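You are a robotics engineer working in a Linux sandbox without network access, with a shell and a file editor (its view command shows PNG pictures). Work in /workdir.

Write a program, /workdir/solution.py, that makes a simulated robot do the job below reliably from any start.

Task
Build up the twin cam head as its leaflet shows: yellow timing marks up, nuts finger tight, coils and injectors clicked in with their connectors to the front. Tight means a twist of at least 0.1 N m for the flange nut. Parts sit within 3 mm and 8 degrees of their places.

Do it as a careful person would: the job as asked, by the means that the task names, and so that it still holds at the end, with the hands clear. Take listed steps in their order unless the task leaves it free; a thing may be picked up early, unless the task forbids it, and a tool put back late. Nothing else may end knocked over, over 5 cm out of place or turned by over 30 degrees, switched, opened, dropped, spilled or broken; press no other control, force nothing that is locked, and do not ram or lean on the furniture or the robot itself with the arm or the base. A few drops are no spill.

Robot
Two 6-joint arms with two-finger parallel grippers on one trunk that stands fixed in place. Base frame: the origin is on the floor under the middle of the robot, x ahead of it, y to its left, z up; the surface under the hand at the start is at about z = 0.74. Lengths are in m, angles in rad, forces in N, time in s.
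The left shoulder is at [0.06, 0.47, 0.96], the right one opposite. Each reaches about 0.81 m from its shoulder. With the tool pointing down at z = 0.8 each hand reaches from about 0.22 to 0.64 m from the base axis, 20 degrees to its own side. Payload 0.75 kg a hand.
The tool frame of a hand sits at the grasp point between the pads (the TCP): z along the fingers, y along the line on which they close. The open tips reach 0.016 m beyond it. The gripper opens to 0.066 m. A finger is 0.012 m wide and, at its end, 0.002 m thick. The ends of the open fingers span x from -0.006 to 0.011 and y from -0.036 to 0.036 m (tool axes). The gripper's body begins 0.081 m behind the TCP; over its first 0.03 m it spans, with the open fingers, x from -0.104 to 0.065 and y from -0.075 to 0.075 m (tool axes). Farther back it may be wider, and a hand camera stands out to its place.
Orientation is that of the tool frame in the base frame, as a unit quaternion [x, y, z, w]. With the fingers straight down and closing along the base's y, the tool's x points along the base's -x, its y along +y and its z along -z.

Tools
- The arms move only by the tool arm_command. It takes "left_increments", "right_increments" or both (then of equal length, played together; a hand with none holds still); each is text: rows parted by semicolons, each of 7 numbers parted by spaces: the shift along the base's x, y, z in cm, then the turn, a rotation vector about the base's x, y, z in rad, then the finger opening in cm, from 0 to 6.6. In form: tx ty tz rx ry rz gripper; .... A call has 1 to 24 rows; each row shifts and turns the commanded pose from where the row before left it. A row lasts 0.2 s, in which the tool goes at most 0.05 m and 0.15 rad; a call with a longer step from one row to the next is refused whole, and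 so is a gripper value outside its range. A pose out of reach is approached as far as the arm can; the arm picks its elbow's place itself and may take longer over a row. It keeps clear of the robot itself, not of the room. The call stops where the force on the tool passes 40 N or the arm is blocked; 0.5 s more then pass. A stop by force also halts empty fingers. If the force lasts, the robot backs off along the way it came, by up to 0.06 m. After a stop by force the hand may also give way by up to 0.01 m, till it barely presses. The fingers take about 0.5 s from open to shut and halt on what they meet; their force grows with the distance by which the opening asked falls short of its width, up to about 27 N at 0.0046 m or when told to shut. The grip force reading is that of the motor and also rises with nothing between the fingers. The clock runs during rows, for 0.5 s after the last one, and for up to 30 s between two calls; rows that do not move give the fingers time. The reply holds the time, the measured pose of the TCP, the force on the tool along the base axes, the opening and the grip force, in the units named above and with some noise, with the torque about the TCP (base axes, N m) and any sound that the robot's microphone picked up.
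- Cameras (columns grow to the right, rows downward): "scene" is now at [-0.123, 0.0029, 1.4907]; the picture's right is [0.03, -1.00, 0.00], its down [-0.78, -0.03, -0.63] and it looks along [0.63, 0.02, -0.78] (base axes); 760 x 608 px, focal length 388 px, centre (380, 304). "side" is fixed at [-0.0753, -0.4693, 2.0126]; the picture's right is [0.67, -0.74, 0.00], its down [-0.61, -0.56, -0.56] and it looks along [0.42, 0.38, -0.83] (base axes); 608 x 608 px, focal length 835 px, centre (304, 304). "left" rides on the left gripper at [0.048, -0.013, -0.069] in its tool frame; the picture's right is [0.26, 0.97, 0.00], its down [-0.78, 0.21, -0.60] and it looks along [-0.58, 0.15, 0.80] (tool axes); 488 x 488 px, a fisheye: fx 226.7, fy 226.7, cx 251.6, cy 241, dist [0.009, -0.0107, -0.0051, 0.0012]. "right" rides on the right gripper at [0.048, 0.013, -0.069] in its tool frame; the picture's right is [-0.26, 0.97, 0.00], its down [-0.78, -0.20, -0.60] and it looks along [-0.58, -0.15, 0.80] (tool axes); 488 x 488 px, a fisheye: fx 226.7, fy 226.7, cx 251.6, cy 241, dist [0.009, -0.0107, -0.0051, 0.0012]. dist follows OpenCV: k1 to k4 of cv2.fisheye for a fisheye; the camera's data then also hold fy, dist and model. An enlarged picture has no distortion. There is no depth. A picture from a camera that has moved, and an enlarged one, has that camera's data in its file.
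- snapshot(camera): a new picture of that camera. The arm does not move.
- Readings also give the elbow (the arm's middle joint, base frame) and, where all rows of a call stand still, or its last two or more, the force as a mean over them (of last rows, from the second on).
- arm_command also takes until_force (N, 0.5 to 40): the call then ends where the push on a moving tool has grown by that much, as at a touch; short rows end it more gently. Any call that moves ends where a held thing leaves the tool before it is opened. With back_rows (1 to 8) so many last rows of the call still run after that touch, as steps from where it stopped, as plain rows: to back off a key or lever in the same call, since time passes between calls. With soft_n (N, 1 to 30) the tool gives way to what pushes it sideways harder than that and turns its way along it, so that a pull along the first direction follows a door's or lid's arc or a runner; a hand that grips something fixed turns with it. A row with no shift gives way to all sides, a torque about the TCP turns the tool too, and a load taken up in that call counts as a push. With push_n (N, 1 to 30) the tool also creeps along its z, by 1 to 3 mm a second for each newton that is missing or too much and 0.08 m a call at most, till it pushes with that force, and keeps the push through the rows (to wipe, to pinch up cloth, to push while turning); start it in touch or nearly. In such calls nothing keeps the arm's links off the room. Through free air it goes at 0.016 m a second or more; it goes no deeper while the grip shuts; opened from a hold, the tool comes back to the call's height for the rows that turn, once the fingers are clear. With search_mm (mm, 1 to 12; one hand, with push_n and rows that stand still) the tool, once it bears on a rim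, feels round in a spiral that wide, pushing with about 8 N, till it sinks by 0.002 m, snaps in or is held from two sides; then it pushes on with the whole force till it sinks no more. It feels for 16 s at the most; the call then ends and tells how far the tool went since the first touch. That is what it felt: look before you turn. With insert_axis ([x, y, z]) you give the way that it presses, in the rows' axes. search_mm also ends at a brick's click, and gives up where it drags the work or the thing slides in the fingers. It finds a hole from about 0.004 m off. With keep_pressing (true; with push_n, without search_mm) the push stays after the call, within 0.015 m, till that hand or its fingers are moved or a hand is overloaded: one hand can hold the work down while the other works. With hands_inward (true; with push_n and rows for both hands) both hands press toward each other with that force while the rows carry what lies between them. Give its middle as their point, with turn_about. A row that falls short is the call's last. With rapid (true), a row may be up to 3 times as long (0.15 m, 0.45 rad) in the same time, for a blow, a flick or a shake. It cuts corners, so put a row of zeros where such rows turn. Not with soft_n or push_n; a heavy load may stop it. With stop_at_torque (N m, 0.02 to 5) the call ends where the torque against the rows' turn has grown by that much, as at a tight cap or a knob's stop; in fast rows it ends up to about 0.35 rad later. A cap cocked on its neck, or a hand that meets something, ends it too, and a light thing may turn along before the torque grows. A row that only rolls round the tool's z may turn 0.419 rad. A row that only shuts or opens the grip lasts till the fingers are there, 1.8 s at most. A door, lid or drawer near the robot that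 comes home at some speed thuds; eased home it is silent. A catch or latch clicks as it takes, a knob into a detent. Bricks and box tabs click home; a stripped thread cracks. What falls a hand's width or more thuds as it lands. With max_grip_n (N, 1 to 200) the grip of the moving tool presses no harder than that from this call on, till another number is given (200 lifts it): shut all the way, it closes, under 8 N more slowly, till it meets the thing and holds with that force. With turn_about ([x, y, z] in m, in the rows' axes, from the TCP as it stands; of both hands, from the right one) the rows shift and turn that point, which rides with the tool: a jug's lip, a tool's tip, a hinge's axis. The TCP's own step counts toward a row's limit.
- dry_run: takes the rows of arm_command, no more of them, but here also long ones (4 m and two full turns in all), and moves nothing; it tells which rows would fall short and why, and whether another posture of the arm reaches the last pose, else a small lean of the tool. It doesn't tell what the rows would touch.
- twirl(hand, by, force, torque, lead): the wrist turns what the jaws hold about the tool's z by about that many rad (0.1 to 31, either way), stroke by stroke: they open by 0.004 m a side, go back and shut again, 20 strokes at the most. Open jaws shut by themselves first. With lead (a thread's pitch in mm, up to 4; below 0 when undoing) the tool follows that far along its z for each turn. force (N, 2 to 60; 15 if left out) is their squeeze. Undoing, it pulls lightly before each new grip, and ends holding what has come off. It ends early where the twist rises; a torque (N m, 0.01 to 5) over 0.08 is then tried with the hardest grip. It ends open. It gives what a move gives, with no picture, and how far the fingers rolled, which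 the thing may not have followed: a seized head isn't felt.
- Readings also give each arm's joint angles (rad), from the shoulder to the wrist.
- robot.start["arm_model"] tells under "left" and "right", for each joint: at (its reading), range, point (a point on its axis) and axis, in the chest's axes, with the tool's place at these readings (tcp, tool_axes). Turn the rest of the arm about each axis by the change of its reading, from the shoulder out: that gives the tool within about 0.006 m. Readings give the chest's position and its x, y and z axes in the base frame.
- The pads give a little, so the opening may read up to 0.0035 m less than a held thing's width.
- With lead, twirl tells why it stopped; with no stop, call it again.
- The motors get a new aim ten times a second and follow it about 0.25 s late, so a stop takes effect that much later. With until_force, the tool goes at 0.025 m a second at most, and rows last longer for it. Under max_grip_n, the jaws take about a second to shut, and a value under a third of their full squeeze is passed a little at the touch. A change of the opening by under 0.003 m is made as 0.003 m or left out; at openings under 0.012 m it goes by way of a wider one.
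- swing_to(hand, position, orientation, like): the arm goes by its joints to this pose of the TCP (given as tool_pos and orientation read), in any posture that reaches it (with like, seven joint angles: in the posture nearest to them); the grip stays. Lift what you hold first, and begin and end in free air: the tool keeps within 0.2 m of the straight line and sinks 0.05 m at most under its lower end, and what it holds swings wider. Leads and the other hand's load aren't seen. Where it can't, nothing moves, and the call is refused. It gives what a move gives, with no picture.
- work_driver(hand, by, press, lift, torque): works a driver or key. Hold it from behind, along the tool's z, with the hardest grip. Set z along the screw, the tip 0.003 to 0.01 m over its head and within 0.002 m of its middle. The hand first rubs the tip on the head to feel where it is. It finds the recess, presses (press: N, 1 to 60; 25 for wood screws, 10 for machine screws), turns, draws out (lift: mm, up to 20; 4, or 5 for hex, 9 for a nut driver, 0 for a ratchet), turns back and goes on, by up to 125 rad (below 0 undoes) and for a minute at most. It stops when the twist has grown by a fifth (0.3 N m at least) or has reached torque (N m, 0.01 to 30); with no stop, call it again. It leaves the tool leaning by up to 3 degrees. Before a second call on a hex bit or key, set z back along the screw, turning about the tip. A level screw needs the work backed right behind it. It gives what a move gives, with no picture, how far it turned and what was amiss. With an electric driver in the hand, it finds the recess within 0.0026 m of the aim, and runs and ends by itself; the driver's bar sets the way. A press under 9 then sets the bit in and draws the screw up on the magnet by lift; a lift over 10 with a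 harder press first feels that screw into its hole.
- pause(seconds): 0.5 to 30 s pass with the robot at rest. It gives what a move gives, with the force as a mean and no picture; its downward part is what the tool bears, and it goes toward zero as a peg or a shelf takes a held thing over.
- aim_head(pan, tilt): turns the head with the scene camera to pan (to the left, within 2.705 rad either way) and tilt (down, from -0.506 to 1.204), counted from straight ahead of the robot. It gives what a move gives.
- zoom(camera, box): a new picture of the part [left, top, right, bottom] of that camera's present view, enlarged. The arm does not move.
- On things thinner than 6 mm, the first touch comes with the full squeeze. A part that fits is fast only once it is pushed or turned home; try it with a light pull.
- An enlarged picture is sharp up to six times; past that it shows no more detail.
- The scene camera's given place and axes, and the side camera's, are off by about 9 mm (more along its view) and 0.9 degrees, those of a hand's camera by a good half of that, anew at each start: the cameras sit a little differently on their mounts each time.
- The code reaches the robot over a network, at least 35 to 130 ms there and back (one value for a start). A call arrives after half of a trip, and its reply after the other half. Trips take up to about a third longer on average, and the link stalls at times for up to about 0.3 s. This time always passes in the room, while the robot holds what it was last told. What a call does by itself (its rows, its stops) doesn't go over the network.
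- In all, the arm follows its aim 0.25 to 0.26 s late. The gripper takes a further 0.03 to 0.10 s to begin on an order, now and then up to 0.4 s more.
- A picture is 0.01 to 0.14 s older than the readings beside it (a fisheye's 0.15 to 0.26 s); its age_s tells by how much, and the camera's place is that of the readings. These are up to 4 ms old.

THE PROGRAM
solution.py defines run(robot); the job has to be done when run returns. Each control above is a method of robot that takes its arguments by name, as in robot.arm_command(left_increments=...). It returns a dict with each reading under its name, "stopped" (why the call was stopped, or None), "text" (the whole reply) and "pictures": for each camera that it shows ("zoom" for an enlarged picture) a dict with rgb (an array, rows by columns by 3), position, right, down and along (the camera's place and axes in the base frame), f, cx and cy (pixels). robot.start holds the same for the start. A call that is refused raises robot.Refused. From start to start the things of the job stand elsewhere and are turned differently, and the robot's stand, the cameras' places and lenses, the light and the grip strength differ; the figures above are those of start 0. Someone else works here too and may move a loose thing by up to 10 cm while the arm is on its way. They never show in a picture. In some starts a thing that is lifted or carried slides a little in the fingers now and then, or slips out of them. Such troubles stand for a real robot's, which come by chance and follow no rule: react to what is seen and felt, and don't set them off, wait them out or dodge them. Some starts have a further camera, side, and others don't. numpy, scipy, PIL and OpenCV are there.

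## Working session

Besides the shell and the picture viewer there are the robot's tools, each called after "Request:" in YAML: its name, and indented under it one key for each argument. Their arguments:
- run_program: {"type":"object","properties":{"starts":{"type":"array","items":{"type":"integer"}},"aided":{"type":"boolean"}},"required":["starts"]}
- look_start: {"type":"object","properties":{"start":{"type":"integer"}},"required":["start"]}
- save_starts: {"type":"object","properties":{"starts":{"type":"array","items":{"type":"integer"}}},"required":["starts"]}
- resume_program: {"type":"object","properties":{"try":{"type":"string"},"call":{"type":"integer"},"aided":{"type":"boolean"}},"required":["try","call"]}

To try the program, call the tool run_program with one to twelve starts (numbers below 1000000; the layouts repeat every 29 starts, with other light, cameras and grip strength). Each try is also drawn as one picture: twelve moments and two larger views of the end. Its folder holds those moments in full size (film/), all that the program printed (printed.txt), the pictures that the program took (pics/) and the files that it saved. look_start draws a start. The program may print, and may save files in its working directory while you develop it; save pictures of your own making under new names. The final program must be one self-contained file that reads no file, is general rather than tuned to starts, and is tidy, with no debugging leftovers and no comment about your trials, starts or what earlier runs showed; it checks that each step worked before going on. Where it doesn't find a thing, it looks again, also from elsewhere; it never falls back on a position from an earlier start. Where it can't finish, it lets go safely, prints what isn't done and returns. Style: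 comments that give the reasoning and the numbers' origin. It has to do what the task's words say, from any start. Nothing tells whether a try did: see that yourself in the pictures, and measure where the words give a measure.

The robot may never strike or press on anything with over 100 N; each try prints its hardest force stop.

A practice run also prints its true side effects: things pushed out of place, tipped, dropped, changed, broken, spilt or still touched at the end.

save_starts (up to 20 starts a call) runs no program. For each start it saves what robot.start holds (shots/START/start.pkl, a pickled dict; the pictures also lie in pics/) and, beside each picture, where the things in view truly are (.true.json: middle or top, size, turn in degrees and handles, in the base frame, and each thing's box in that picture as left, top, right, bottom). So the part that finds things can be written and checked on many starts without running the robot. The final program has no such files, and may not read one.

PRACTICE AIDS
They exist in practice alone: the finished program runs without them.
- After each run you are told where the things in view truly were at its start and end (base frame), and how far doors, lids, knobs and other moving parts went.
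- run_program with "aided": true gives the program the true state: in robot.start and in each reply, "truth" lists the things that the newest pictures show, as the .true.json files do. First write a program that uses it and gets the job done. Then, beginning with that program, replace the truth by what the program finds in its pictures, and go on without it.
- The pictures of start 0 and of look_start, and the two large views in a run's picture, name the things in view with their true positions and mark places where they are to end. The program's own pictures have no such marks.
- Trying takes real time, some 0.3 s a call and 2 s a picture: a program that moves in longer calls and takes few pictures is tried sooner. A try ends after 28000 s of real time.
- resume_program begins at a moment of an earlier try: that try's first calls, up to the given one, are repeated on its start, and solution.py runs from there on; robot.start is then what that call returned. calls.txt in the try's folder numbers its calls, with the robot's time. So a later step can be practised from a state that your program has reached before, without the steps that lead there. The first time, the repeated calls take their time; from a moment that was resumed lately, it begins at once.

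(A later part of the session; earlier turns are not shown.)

View /workdir/tmp/a.jpg

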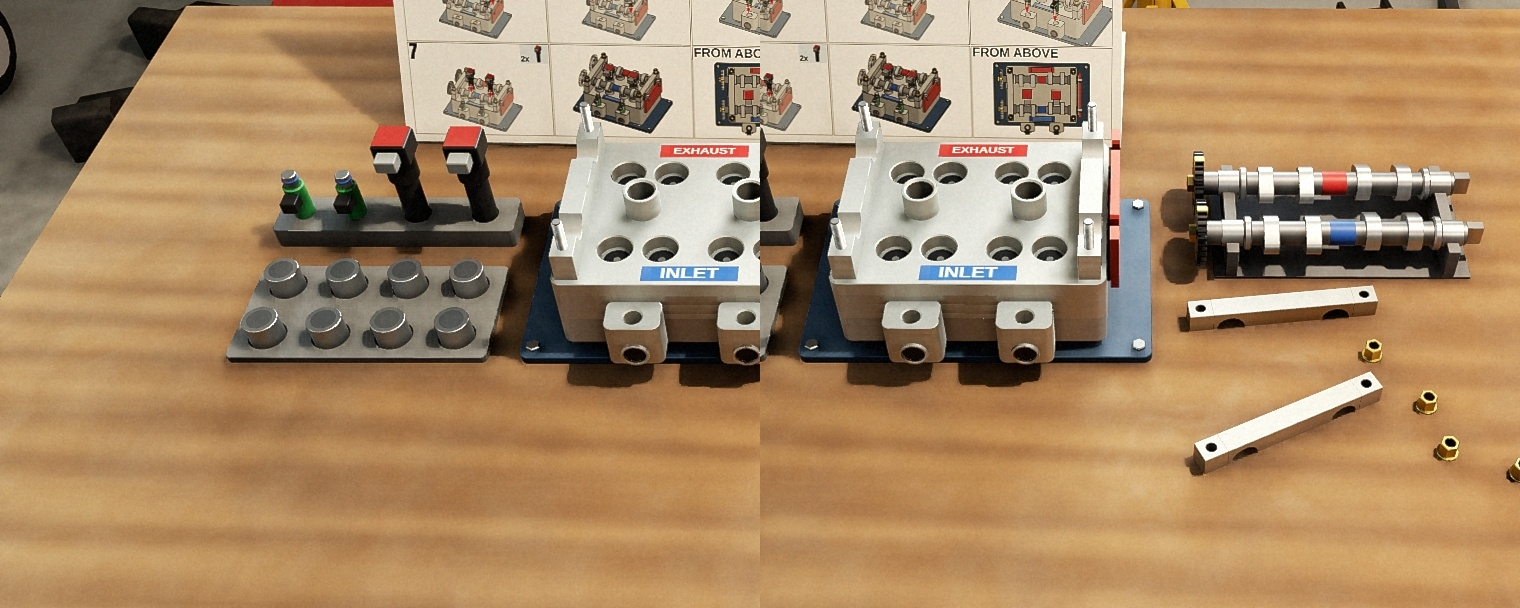

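```bash
cd /workdir && wc -l src/*.py exp/*.py && cat mk.sh && cat src/a_geom.py src/b_vision.py
```

```text
    90 src/a_geom.py
   359 src/b_vision.py
   191 src/c_shapes.py
    58 src/d_kin.py
   412 src/e_arm.py
    56 src/f_look.py
   100 src/g_plan.py
   187 src/g_survey.py
   207 src/h_parts.py
   421 src/i_cell.py
   326 src/j_job.py
    18 src/z_run.py
    56 exp/base.py
    58 exp/common.py
     3 exp/dA.py
     5 exp/dB.py
    19 exp/drops.py
    12 exp/drops2.py
    26 exp/e1.py
    16 exp/e10.py
    22 exp/e11.py
    21 exp/e12.py
    21 exp/e13.py
    22 exp/e14.py
    25 exp/e15.py
    19 exp/e16.py
    15 exp/e17.py
    23 exp/e18.py
    29 exp/e19.py
    18 exp/e2.py
    11 exp/e20.py
    10 exp/e21.py
    17 exp/e3.py
    15 exp/e4.py
    26 exp/e5.py
    43 exp/e6.py
    15 exp/e7.py
    21 exp/e8.py
    20 exp/e9.py
     2 exp/full.py
    31 exp/patch.py
     5 exp/r1.py
    19 exp/slip.py
    34 exp/slips.py
    19 exp/tip1.py
  3123 total
#!/bin/bash
# mk.sh exp/eN.py : sources up to y_, the experiment and the logging wrapper
cd /workdir; cat src/[a-y]_*.py "$@" logwrap.py > solution.py; python3 -m py_compile solution.py
import itertools
from collections import namedtuple

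import cv2
import numpy as np
from scipy.fft import fft2, ifft2
from scipy.linalg import block_diag
from scipy.ndimage import minimum_filter1d
from scipy.spatial.transform import Rotation

# Lengths are in mm and angles in rad throughout; the robot's metres and centimetres
# appear only where it is called.  A pose is a 4 x 4 matrix.
DEG = np.pi / 180
X, Y, Z = np.eye(3)


def unit(v):
    v = np.asarray(v, float)
    return v / np.maximum(np.linalg.norm(v, axis=-1, keepdims=True), 1e-12)


def rot(vector):
    return Rotation.from_rotvec(np.array(vector, float)).as_matrix()


def rotvec(matrix):
    return Rotation.from_matrix(matrix).as_rotvec()


def pose(position=(0, 0, 0), matrix=np.eye(3)):
    T = np.eye(4)
    T[:3, :3], T[:3, 3] = matrix, position
    return T


def shift(x=0.0, y=0.0, z=0.0):
    return pose((x, y, z))


def turn(vector):
    return pose(matrix=rot(vector))


def inv(T):
    return pose(-T[:3, :3].T @ T[:3, 3], T[:3, :3].T)


def apply(T, points):
    return np.asarray(points, float) @ T[:3, :3].T + T[:3, 3]


def from_six(v):
    return pose(v[:3], rot(v[3:]))


def to_six(T):
    return np.r_[T[:3, 3], rotvec(T[:3, :3])]


def yaw_of(T):
    return np.arctan2(T[1, 0], T[0, 0])


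def wrap(angle, period=2 * np.pi):
    return (angle + period / 2) % period - period / 2


def lean_of(T):
    """Angle between a pose's z and the vertical."""
    return np.arccos(np.clip(T[2, 2], -1, 1))


def squared(matrix):
    """The rotation nearest to a matrix of rounded numbers."""
    u, _, vt = np.linalg.svd(matrix)
    return u @ vt


def difference(A, B):
    """The shift and the turn, in the room's axes, that take pose B to pose A."""
    return np.r_[A[:3, 3] - B[:3, 3], rotvec(A[:3, :3] @ B[:3, :3].T)]


def moved(T, by):
    return pose(T[:3, 3] + by[:3], rot(by[3:]) @ T[:3, :3])


def about(point, angle):
    """The turn about the vertical through a point."""
    return shift(*point) @ turn(angle * Z) @ shift(*-np.array(point))


# ---------------------------------------------------------------- shapes and their fit to pictures

class Shape:
    """What a camera sees of a rigid thing: points on its sharp edges, points on the axes of
    its round faces (whose outline depends on the view) and convex solids that hide edges."""

    def __init__(self, spacing=3.0):
        self.spacing = spacing
        self.rows = []      # point, direction, length that it stands for, radius of a round face
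        self.solids = []    # per solid: outward normals and offsets, middle, radius
        self.corners = []   # of all the solids

    def line(self, a, b, radius=0.0):
        a, b = np.array(a, float), np.array(b, float)
        length = np.linalg.norm(b - a)
        n = max(2, int(round(length / self.spacing)))
        for s in (np.arange(n) + 0.5) / n:
            for r in ((radius, -radius) if radius else (0.0,)):
                self.rows.append(np.r_[a + s * (b - a), unit(b - a), length / n, r])

    def outline(self, corners, closed=True):
        corners = list(corners)
        for a, b in zip(corners, corners[1:] + corners[:closed]):
            self.line(a, b)

    def circle(self, middle, radius, axis=Z, arc=(0, 2 * np.pi)):
        u, v = plane_axes(axis)
        span = arc[1] - arc[0]
        n = max(int(span * 2.5), int(round(span * radius / self.spacing)), 2)
        for a in arc[0] + span * (np.arange(n) + 0.5) / n:
            self.rows.append(np.r_[middle + radius * (np.cos(a) * u + np.sin(a) * v),
                                   np.cos(a) * v - np.sin(a) * u, span * radius / n, 0])

    def solid(self, ring_a, ring_b):
        """The convex body between two rings of corners, a little shrunk so that it doesn't
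        hide its own visible edges."""
        a, b = np.array(ring_a, float), np.array(ring_b, float)
        corners = np.vstack([a, b])
        middle = corners.mean(0)
        self.corners.extend(corners)
        normals = unit(np.vstack([np.cross(np.roll(a, -1, 0) - a, b - a),
                                  np.cross(a[1] - a[0], a[2] - a[0]), np.cross(b[1] - b[0], b[2] - b[0])]))
        normals *= np.sign(np.sum(normals * (np.vstack([a, a[0], b[0]]) - middle), 1))[:, None]
        self.solids.append((normals, (corners @ normals.T).max(0) - 0.3, middle,
                            np.linalg.norm(corners - middle, axis=1).max()))

    def prism(self, ring, along, edges=True):
        ring = np.array(ring, float)
        self.solid(ring, ring + along)
        if edges:
            self.outline(ring)
            self.outline(ring + along)
            for p in ring:
                self.line(p, p + along)

    def box(self, xs, ys, zs, edges=True):
        self.prism(rectangle(xs, ys, zs[0]), Z * (zs[1] - zs[0]), edges)

    def slab(self, xs, ys, zs, corner):
        """A box whose upright edges are rounded: only the rim of its top is sharp."""
        for side in (0, 1):
            self.line((xs[side], ys[0] + corner, zs[1]), (xs[side], ys[1] - corner, zs[1]))
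            self.line((xs[0] + corner, ys[side], zs[1]), (xs[1] - corner, ys[side], zs[1]))
        self.box(xs, ys, zs, edges=False)

    def rod(self, a, b, radius, rims=(True, True), sides=True):
        a, b = np.array(a, float), np.array(b, float)
        axis = unit(b - a)
        self.prism(polygon(a, radius, 10, axis), b - a, edges=False)
        if sides:
            self.line(a, b, radius)
        for end, wanted in zip((a, b), rims):
            if wanted:
                self.circle(end, radius, axis)

    def done(self):
        self.rows = np.array(self.rows).reshape(-1, 8)
        return self


def plane_axes(axis):
    u = unit(np.cross(Y if abs(axis[1]) < 0.9 else Z, axis))
    return u, np.cross(axis, u)


def polygon(middle, radius, sides, axis=Z, start=0.0):
    u, v = plane_axes(axis)
    angles = start + 2 * np.pi * np.arange(sides)[:, None] / sides
    return middle + radius * (np.cos(angles) * u + np.sin(angles) * v)


def rectangle(xs, ys, z):
    return np.array([(xs[0], ys[0], z), (xs[1], ys[0], z), (xs[1], ys[1], z), (xs[0], ys[1], z)], float)


class Body:
    """A rigid thing, a hand or a camera, placed in its parent (or in the room)."""

    def __init__(self, name, T, shape=None, parent=None):
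        self.name, self.T, self.shape, self.parent = name, T, shape, parent

    @property
    def world(self):
        return self.T if self.parent is None else self.parent.world @ self.T

    def rides_on(self, other):
        return self is other or (self.parent is not None and self.parent.rides_on(other))

    def attach(self, parent):
        world = self.world
        self.parent, self.T = parent, world if parent is None else inv(parent.world) @ world


class View:
    """One picture, with the body of the camera that took it (x right, y down, z ahead)."""

    def __init__(self, picture, camera):
        self.camera = camera
        self.rgb = np.asarray(picture["rgb"])
        self.smooth = cv2.GaussianBlur(self.rgb.astype(np.float32), (0, 0), 0.7)
        self.f, self.centre = picture["f"], np.array([picture["cx"], picture["cy"]], float)
        self.dist = np.array(picture["dist"]) if picture.get("model") == "fisheye" else None
        self.size = np.array(self.rgb.shape[1::-1])

    def trust(self, points):
        """How much its edges count at these points.  A search narrows that down."""
        return 1

    def bent(self, angle):
        return angle * (1 + sum(k * angle ** (2 * i + 2) for i, k in enumerate(self.dist)))

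    def project(self, points):
        p = apply(inv(self.camera.world), points)
        if self.dist is None:
            flat = p[..., :2] / np.maximum(p[..., 2:], 1e-3)
        else:
            off = np.maximum(np.linalg.norm(p[..., :2], axis=-1, keepdims=True), 1e-9)
            flat = p[..., :2] / off * self.bent(np.minimum(np.arctan2(off, p[..., 2:]), 1.5))
        return self.centre + self.f * flat - 0.5    # the given centre counts from the picture's corner

    def rays(self, pixels):
        flat = (np.asarray(pixels, float) + 0.5 - self.centre) / self.f
        ahead = np.ones(flat.shape[:-1] + (1,))
        if self.dist is not None:
            angle = seen = np.linalg.norm(flat, axis=-1, keepdims=True)
            for _ in range(6):
                angle = angle + seen - self.bent(angle)
            flat, ahead = unit(flat) * np.sin(angle), np.cos(angle)
        return unit(np.concatenate([flat, ahead], -1)) @ self.camera.world[:3, :3].T

    def on_level(self, pixels, z):
        """Where these pixels' rays meet the level plane at that height."""
        eye, rays = self.camera.world[:3, 3], self.rays(pixels)
        return eye + rays * (z - eye[2]) / np.minimum(rays[..., 2:], -1e-3)

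    def contains(self, pixels, margin=3):
        inside = np.all((pixels > margin) & (pixels < self.size - 1 - margin), -1)
        if self.dist is not None:       # the fisheye's picture is round
            inside &= np.linalg.norm(pixels - self.centre, axis=-1) < 0.49 * self.size[0] - margin
        return inside

    def colours(self, pixels):
        return sample(self.smooth, pixels)


def edge_field(image, blur):
    """Each pixel's edge direction as (cos, sin) of twice its angle, so that clutter sums to zero."""
    gx, gy = (cv2.Sobel(image, cv2.CV_32F, *order) / 8 for order in ((1, 0), (0, 1)))
    field = np.dstack([np.mean(gx * gx - gy * gy, 2), np.mean(2 * gx * gy, 2)])
    return cv2.GaussianBlur(field / (np.mean(gx * gx + gy * gy, 2, keepdims=True) + 30), (0, 0), blur)


def sample(image, pixels):
    flat = np.asarray(pixels, np.float32).reshape(-1, 2)
    padded = np.resize(flat, (len(flat) // 512 + 1, 512, 2))      # remap wants short sides
    found = cv2.remap(image, padded, None, cv2.INTER_LINEAR, borderMode=cv2.BORDER_REPLICATE)
    return found.reshape(padded.shape[0] * 512, -1)[:len(flat)].reshape(np.shape(pixels)[:-1] + (-1,))


def hidden(points, eye, bodies):
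    """Which of these points some solid hides from the eye."""
    result = np.zeros(len(points), bool)
    for body in bodies:
        back = inv(body.world)
        start, local = apply(back, eye), apply(back, points)
        way = local - start
        towards = unit(way)
        for normals, offsets, middle, radius in body.shape.solids:
            miss = np.sum((middle - start) ** 2) - (towards @ (middle - start)) ** 2
            near = np.flatnonzero((miss < radius ** 2) & ~result)
            if len(near):
                rate = way[near] @ normals.T
                cross = (offsets - normals @ start) / np.where(np.abs(rate) < 1e-9, 1e-9, rate)
                enter = np.maximum(np.where(rate < 0, cross, 0).max(1), 0)
                leave = np.minimum(np.where(rate < 0, 1, cross).min(1), 1)
                result[near] = enter < leave
    return result


def edge_points(body, view, rows):
    """The edge points of these rows of a shape, and their directions, in the room."""
    T = body.world
    points, directions = apply(T, rows[:, :3]), rows[:, 3:6] @ T[:3, :3].T
    if rows[:, 7].any():        # a round face's outline lies where the line of sight grazes it
        to_eye = view.camera.world[:3, 3] - points
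        to_eye -= directions * np.sum(to_eye * directions, 1, keepdims=True)
        radius = rows[:, 7:8]
        sine = np.clip(radius / np.maximum(np.linalg.norm(to_eye, axis=1, keepdims=True), 1e-6), -1, 1)
        points = points + radius * (sine * unit(to_eye) + np.sqrt(1 - sine ** 2) * np.cross(directions, unit(to_eye)))
    return points, directions


class Edges:
    """The edges of one body that one view should show, and where the picture has them."""

    def __init__(self, view, body, obstacles):
        self.view, self.body = view, body
        points, _ = edge_points(body, view, body.shape.rows)
        self.index = np.flatnonzero(view.contains(view.project(points)))
        self.index = self.index[~hidden(points[self.index], view.camera.world[:3, 3], obstacles)]
        self.rows = body.shape.rows[self.index]

    def place(self):
        self.points, directions = edge_points(self.body, self.view, self.rows)
        self.pixels = self.view.project(self.points)
        step = (self.view.project(self.points + 0.1 * directions) - self.pixels) / 0.1
        self.along = unit(step)
        self.across = self.along[:, ::-1] * (1, -1)
        # Points less than 5 px apart tell the same, so they share one vote.
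        self.share = np.minimum(np.linalg.norm(step, axis=1) * self.rows[:, 6] / 5, 1)

    def contrast(self, reach):
        """The change of colour across each edge, at whole pixels out to the reach."""
        steps = np.arange(-reach - 1, reach + 2)[None, :, None, None]
        sides = np.array([-1.5, 0, 1.5])[None, None, :, None]
        spots = self.pixels[:, None, None] + steps * self.across[:, None, None] + sides * self.along[:, None, None]
        profile = self.view.colours(spots).mean(2)
        return np.linalg.norm(profile[:, 2:] - profile[:, :-2], axis=2) / np.sqrt(3)

    def match(self, doubt):
        """Pair each point with the picture's clearest edge within about `doubt` pixels."""
        self.place()
        reach = int(2 * doubt) + 2
        c = self.contrast(reach)
        left, mid, right = c[:, :-2], c[:, 1:-1], c[:, 2:]
        offsets = np.arange(1 - reach, reach) + 0.5 * (left - right) / np.minimum(left - 2 * mid + right, -1e-6)
        strength = np.where((mid >= left) & (mid > right), np.clip((mid - 4) / 20, 0, 1), 0)   # grain reaches 4
        merit = strength * np.exp(-0.5 * np.minimum((offsets / doubt) ** 2, 50))
        best = (np.arange(len(c)), merit.argmax(1))
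        self.offset = np.where(strength[best] > 0, offsets[best], 0)
        self.strength = strength[best] * self.view.trust(self.points)
        self.target = self.pixels + self.offset[:, None] * self.across

    def votes(self, within=1.0):
        """How much of the expected edge length was found in place, and how much was expected."""
        return np.sum(self.share * (self.strength > 0.15) * (np.abs(self.offset) < within)), np.sum(self.share)


def as_covariance(doubts):
    doubts = np.array(doubts, float)
    return doubts if doubts.ndim == 2 else np.diag(np.maximum(doubts, 1e-5) ** 2)


class Fit:
    """Moves the free bodies till the edges of the seen bodies lie on those in the pictures.

    `free` maps a body to its six doubts (shifts along and turns about its own axes) or to their
    covariance, which also tie it to where it was believed to be.  `doubts` is the narrowing
    search in pixels.  With `seen` None, `views` maps each view to the bodies that it shows."""

    def __init__(self, views, seen, free, obstacles=(), doubts=(6, 4, 2.5, 1.5, 1, 1), ties=None):
        self.free = {body: np.linalg.inv(as_covariance(d)) for body, d in free.items()}
        self.ties = {body: body.T.copy() for body in free} | (ties or {})
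        shown = views if seen is None else dict.fromkeys(views, seen)
        for i, doubt in enumerate(doubts):
            if i in (0, len(doubts) // 2):
                self.edges = [Edges(view, body, dict.fromkeys([*bodies, *obstacles]))
                              for view, bodies in shown.items() for body in bodies]
                self.edges = [e for e in self.edges if len(e.rows)]
            for e in self.edges:
                e.match(doubt)
            for _ in range(2 if free else 0):
                self.step(doubt)
        for e in self.edges:
            e.match(1.0)

    def step(self, doubt):
        bodies = list(self.free)
        normal = block_diag(*self.free.values())
        pull = normal @ np.concatenate([to_six(inv(b.T) @ self.ties[b]) for b in bodies])
        for e in self.edges:
            points, _ = edge_points(e.body, e.view, e.rows)
            pixels = e.view.project(points)
            slope = np.stack([np.sum((e.view.project(points + 0.05 * axis) - pixels) * e.across, 1) / 0.05
                              for axis in np.eye(3)], 1)
            miss = np.sum((e.target - pixels) * e.across, 1)
            # An edge's points err together, hence a whole pixel of noise for each.
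            weight = e.share * e.strength / (1 + (miss / (0.6 * doubt)) ** 2) / max(1.0, 0.5 * doubt) ** 2
            J = np.zeros((len(points), 6 * len(bodies)))
            for k, b in enumerate(bodies):
                sign = int(e.body.rides_on(b)) - int(e.view.camera.rides_on(b))
                if sign:
                    T = b.world
                    J[:, 6 * k:6 * k + 3] = sign * slope @ T[:3, :3]
                    J[:, 6 * k + 3:6 * k + 6] = sign * np.cross(points - T[:3, 3], slope) @ T[:3, :3]
            normal += J.T @ (J * weight[:, None])
            pull += J.T @ (weight * miss)
        covariance = np.linalg.inv(normal)
        change = covariance @ pull
        self.covariance = {b: covariance[6 * k:6 * k + 6, 6 * k:6 * k + 6] for k, b in enumerate(bodies)}
        for k, b in enumerate(bodies):
            b.T = b.T @ from_six(change[6 * k:6 * k + 6])

    def votes(self, bodies=None, view=None):
        chosen = [e.votes() for e in self.edges
                  if (bodies is None or e.body in bodies) and view in (None, e.view)]
        return np.sum(chosen, 0) if chosen else np.zeros(2)

    def quality(self, bodies=None, view=None):
        """The share of the expected edges that the pictures show in place."""
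        found, expected = self.votes(bodies, view)
        return found / (expected + 3)


def sweep(view, bodies, motions, blur, obstacles=()):
    """How well the picture shows the bodies after each of these small motions in the room."""
    edges = [e for e in (Edges(view, b, list(dict.fromkeys([*bodies, *obstacles]))) for b in bodies) if len(e.rows)]
    if not edges:
        return np.zeros(len(motions))
    for e in edges:
        e.place()
    points, across, share = (np.concatenate([getattr(e, name) for e in edges]) for name in ("points", "across", "share"))
    # 300 points spread evenly along the edges are plenty for a coarse score.
    chosen = np.searchsorted(np.cumsum(share), (np.arange(300) + 0.5) / 300 * share.sum())
    points, (nx, ny) = points[chosen], across[chosen].T
    wanted = np.stack([nx * nx - ny * ny, 2 * nx * ny], 1)
    field, scores = edge_field(view.smooth, blur), []
    for part in np.array_split(np.array(motions), len(motions) // 500 + 1):
        moved = points @ part[:, :3, :3].transpose(0, 2, 1) + part[:, None, :3, 3]
        scores.append(np.sum(sample(field, view.project(moved)) * wanted, 2).mean(1))
    return np.concatenate(scores)


def cast_about(view, bodies, mover, doubts, obstacles=(), blurs=(5, 3, 2), tries=2000):
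    """Put a body or a camera's carrier in the best of many poses within its doubts.  Each round
    searches more narrowly round the winner of the last."""
    root = np.linalg.cholesky(as_covariance(doubts))
    random = np.random.default_rng(tries)
    for k, blur in enumerate(blurs):
        steps = random.normal(size=(tries >> k, 6)) @ root.T * 0.4 ** k
        steps[0] = 0
        changes = np.tile(np.eye(4), (len(steps), 1, 1))
        changes[:, :3, :3], changes[:, :3, 3] = rot(steps[:, 3:]), steps[:, :3]
        motions = mover.world @ changes @ inv(mover.world)
        if view.camera.rides_on(mover):
            motions = np.linalg.inv(motions)
        mover.T = mover.T @ changes[np.argmax(sweep(view, bodies, motions, blur, obstacles))]
```

```bash
cd /workdir && cat src/g_survey.py tmp/t22.py tmp/t2.py
```

```text
# ---------------------------------------------------------------- finding things on the bench

class Plan:
    """A view redrawn from straight above, on level planes at any height, as a field of edge directions."""

    def __init__(self, view, middle, reach, step):
        self.view, self.middle, self.step = view, np.array([*middle[:2], 0.0]), step
        self.size = cv2.getOptimalDFTSize(int(2 * reach / step))
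        line = (np.arange(self.size) - self.size // 2) * step
        self.points = self.middle + np.dstack([*np.meshgrid(line, line), np.zeros((self.size, self.size))])
        pixel = np.linalg.norm(self.middle + BENCH * Z - view.camera.world[:3, 3]) / view.f
        self.image = cv2.GaussianBlur(view.smooth, (0, 0), max(0.3, 0.35 * step / pixel))
        self.spectra = {}

    def spectrum(self, level):
        if level not in self.spectra:
            points = self.points + level * Z
            pixels = self.view.project(points)
            field = edge_field(sample(self.image, pixels), 0.9)
            self.spectra[level] = fft2((field[..., 0] + 1j * field[..., 1]) * self.view.contains(pixels) * self.view.trust(points))
        return self.spectra[level]

    def scores(self, bodies):
        """How well the bodies, which stand at the plan's middle, show at each of its points.  An edge
        is drawn into the nearest of a few levels, so that perspective holds all over the plan."""
        eye, layer = self.view.camera.world[:3, 3], 6 * self.step
        edges = [Edges(self.view, body, bodies) for body in bodies]
        points, directions = (np.vstack(part) for part in zip(*[edge_points(e.body, self.view, e.rows) for e in edges]))
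        levels = BENCH + layer * np.round((points[:, 2:] - BENCH) / layer)
        flat, ahead = (eye + (p - eye) * (levels - eye[2]) / (p[:, 2:] - eye[2]) for p in (points, points + directions))
        across = (ahead - flat) @ (-1j, 1, 0)
        weights = np.concatenate([e.rows[:, 6] for e in edges]) * across ** 2 / np.maximum(np.abs(across), 1e-6)
        cells = np.round((flat - self.middle)[:, 1::-1] / self.step).astype(int) % self.size
        total = 0
        for level in np.unique(levels):
            stencil, chosen = np.zeros((self.size, self.size), np.complex64), levels[:, 0] == level
            np.add.at(stencil, tuple(cells[chosen].T), weights[chosen])
            total = total + self.spectrum(level) * np.conj(fft2(stencil))
        return ifft2(total).real / np.abs(weights).sum()

    def candidates(self, bodies, rests, count):
        """The likeliest poses of the first body, which the others ride on, with their scores.
        `rests` are the ways that it may stand, as poses on the bench under the origin."""
        scores = []
        for rest in rests:
            bodies[0].T = shift(*self.middle) @ rest
            scores.append(self.scores(bodies))
        best, which = np.max(scores, 0), np.argmax(scores, 0)
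        peaks = np.argwhere(best == cv2.dilate(best, np.ones((7, 7), np.uint8)))
        peaks = sorted(map(tuple, peaks), key=lambda cell: -best[cell])[:count]
        return [(best[cell], shift(*self.points[cell]) @ rests[which[cell]]) for cell in peaks]


def standing(step, period=360, rest=shift(z=BENCH)):
    """A pose on the bench, turned in steps of so many degrees; those that face the robot come first."""
    return [turn(angle * DEG * Z) @ rest for angle in sorted(np.arange(-period / 2, period / 2, step), key=abs)]


def level_doubts(T, across, round, up=0.01, tilt=0.0, roll=np.zeros(3)):
    """The doubts, in its own axes, of a thing at T that mainly slides and turns on the bench, and may roll."""
    axes, tilt = block_diag(T[:3, :3], T[:3, :3]), max(tilt, 0.002 * up)
    return axes.T @ as_covariance([across, across, up, tilt, tilt, round]) @ axes + as_covariance((0, 0, 0, *roll))


def proposals(plans, bodies, rests, others, count, area=None, highest=0):
    """The likeliest poses of the first body, which the others ride on.  One that would lie inside or behind other
    things is drawn along the line of sight till it lies on them, but no higher than that.  Places out of the
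    hands' reach or outside the area (a point and a distance) are passed over."""
    first, eye, found = bodies[0], plans[0].view.camera.world[:3, 3], []
    for _, first.T in sorted((c for plan in plans for c in plan.candidates(bodies, rests, 16 * count)), key=lambda c: -c[0]):
        points = skin(first)
        ray = eye - points.mean(0)
        for rise in np.outer(np.arange(0, highest + 1, 2), ray / ray[2]):
            middle = points.mean(0) + rise
            if not hidden(middle[None], eye, others)[0] and clearance(points + rise, others, 0, bench=False) > -2.5:
                if (NEAREST < middle[0] < FARTHEST and (not area or np.linalg.norm((middle - area[0])[:2]) < area[1])
                        and all(np.linalg.norm(middle - p) > 6 for p, _ in found)):
                    found.append((middle, shift(*rise) @ first.T))
                break
        if len(found) == count:
            break
    return [T for _, T in found]


Trial = namedtuple("Trial", "quality evidence T askew")


def try_pose(views, bodies, T, others, *doubts):
    """Fit the first body to the views, from that pose on.  The evidence also grows with the edges' length,
    and so tells the side with more to see from the plain one."""
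    bodies[0].T = T
    fit = Fit(views, bodies, {bodies[0]: level_doubts(T, 3, 0.1, *doubts)}, others, (4, 2.5, 1.5, 1, 1))
    return Trial(fit.quality(), fit.quality() * fit.votes()[0], bodies[0].T, False)


def locate(plans, bodies, rests, others, count=5, up=0.01, area=None):
    """Put the first body, which the others ride on, where the plans' views show them best, and tell how well."""
    views = [plan.view for plan in plans]
    trials = [try_pose(views, bodies, T, others, up) for T in proposals(plans, bodies, rests, others, count, area)]
    best = max(trials, key=lambda trial: trial.quality, default=Trial(0, 0, bodies[0].T, False))
    bodies[0].T = best.T
    return best.quality


def recognise(view, part, guess, askew, others):
    """The best pose near this guess for a part that may have fallen.  Each of its rolls gets a chance, and
    a level guess is given up only where a tilt shows clearly better."""
    best, roll = Trial(0, 0, guess, askew), 0.15 * part.axis
    for tilt in (0.1 * askew, 0.1, 0.1):
        for T in [best.T @ S for S in part.rolls]:
            trial = try_pose([view], [part], T, others, 0.01, 0.05 * best.askew, roll)
            trial = trial._replace(askew=best.askew, evidence=trial.evidence * (1 if part.agrees(view) else 0.7))
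            best = max(best, trial, key=lambda trial: trial.evidence)
        part.T = best.T
        cast_about(view, [part], part, level_doubts(part.T, 3, 0.08, 5 * tilt, tilt), others, blurs=(6, 4, 2))
        trial = try_pose([view], [part], part.T, others, 30 * tilt, tilt, roll)
        if trial.quality > best.quality + 0.1 * (tilt and not best.askew):
            part.ground(view)
            best = trial._replace(T=part.T, askew=tilt > 0)
        if tilt and best.quality < 0.35:        # there is nothing to it
            break
    part.T = best.T
    # The few edges of a mostly hidden thing are too easily found in anything else.
    bare = len(Edges(view, part, [part, *others]).rows) / max(len(Edges(view, part, [part]).rows), 1)
    return best._replace(quality=best.quality * min(1, 0.5 + bare) - 0.05 * best.askew)


class Change:
    """Where edges have come or gone between two overviews.  Soft shadows don't count."""

    def __init__(self, earlier, latest):
        differs = np.log((latest.smooth + 40) / (earlier.smooth + 40))
        sharply = np.abs(differs - cv2.GaussianBlur(differs, (0, 0), 2.5)).max(2)
        self.view, self.mask = latest, cv2.dilate((sharply > 0.07).astype(np.float32), np.ones((3, 3)))

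    def at(self, points):
        return sample(self.mask, self.view.project(points))[..., 0]

    def patches(self):
        """The middle and the half width of each patch of change, as if it lay on the bench."""
        boxes = cv2.connectedComponentsWithStats(cv2.dilate(self.mask, np.ones((7, 7))).astype(np.uint8))[2][1:]
        for left, top, width, height, _ in boxes[boxes[:, 4] > 400]:
            corners = self.view.on_level(list(itertools.product((left, left + width), (top, top + height))), BENCH + 10)
            yield corners.mean(0), np.ptp(corners, axis=0).max() / 2


class Scene:
    """The head's camera.  Its given place is some mm and a degree off, till the kit has put that right."""

    DOUBTS = [9, 9, 12] + [0.9 * DEG] * 3

    def __init__(self, robot, pan, tilt):
        self.robot = robot
        robot.aim_head(pan=pan, tilt=tilt)
        picture = robot.snapshot(camera="scene")["pictures"]["scene"]
        self.given = camera_pose(picture)
        self.camera = Body("scene camera", self.given)
        self.wide = View(picture, self.camera)

    def view(self, middle, reach):
        """An enlarged picture that reaches so far to either side of that point."""
        middle = np.array(middle, float)
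        ends = self.wide.project(middle + np.outer((-reach, reach), Y))
        return zoom(self.robot, "scene", self.wide, self.wide.project(middle), np.clip(np.ptp(ends[:, 0]), 110, 600))

    def tiles(self):
        """Three pictures of all the bench that the hands reach, with the points that they are centred on."""
        return [(self.view((520, y, BENCH + 30), 300), (520, y)) for y in (380, 0, -380)]

    def overview(self):
        """All that bench in one view, of two pictures side by side."""
        middle = self.wide.project(np.array((480, 70, BENCH))).round()
        left, right = (zoom(self.robot, "scene", self.wide, middle + (side, 0), 250) for side in (-125, 125))
        log('   seam', left.centre, right.centre, left.f, right.f, left.size)
        return View({"rgb": np.hstack([left.rgb, right.rgb]), "f": left.f, "cx": left.centre[0], "cy": left.centre[1]}, self.camera)

    def level(self, views, fixtures, bodies):
        """Correct the camera, and the fixtures with it, so that these stand flat on the bench."""
        for fixture in fixtures:
            flat = pose((*fixture.T[:2, 3], BENCH), rot(yaw_of(fixture.T) * Z))
            if len(fixtures) == 1:
                self.camera.T = flat @ inv(fixture.T) @ self.camera.T
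            fixture.T = flat
        free = {self.camera: self.DOUBTS} | dict.fromkeys(fixtures, [30, 30, 0, 0, 0, 0.1])
        return Fit(views, bodies, free, doubts=(7, 5, 3, 2, 1.5, 1, 1), ties={self.camera: self.given}).quality()
import sys; sys.path.insert(0,'/workdir')
from rp import *
import cv2
m=load('/workdir/solution.py'); r=Replay('056_start60'); r.strict=False
n=[k for k in sorted(r.L) if r.L[k]['call']=='aim_head'][0]; r.n=n-1
sc=m.Scene(r,0,0.85); tiles=sc.tiles(); print(sc.camera.T)
cv2.imwrite('/workdir/tmp/a.jpg',np.hstack([v.rgb for v,_ in tiles[:2]])[...,::-1])
head=m.Body('head',np.eye(4),m.head_shape()); plans=[m.Plan(v,mid,360,2) for v,mid in tiles]
rests=np.array_split(m.standing(3),15)[0]
for p in plans: print([(round(s,2),T[:3,3].round(),round(m.yaw_of(T)/m.DEG)) for s,T in p.candidates([head],rests,3)])
for T in m.proposals(plans,[head],rests,[],3):
    t=m.try_pose([v for v,_ in tiles],[head],T,[],8); print(T[:3,3],t.quality,m.six(m.to_six(t.T)))
import sys,time,glob; sys.path.insert(0,'/workdir'); import os; os.chdir('/workdir/tmp')
import solution as S; from replay import Replay
from solution import *
S.log=lambda *a,**k:None
# survey on recorded starts
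for run in sys.argv[1:]:
    r=Replay(run); r.strict=False; L=pickle.load(open('/workdir/runs/%s/log.pkl'%run,'rb'))
    c=S.restore(r,'/workdir/runs/%s/ck_cal.pkl'%run); n=[d['n'] for d in L if d['call']=='aim_head'][0]; r.n=n-1
    q=[]; ol=S.locate
    def loc(plans,bodies,*a,**k):
        v=ol(plans,bodies,*a,**k); q.append('%s %.2f'%(bodies[0].name[:3],v)); return v
    S.locate=loc; t=time.time(); old=[b.T for b in c.bridges+c.nuts]
    try:
        c.scene=Scene(r,0,0.85); c.find_kit(c.scene.tiles()); print(run,*q[4:],'%.0fs'%(time.time()-t),np.round([np.linalg.norm(b.T[:3,3]-o[:3,3]) for b,o in zip(c.bridges+c.nuts,old)],1))
    except Trouble as e: print(run,*q[4:],e)
    S.locate=ol
```

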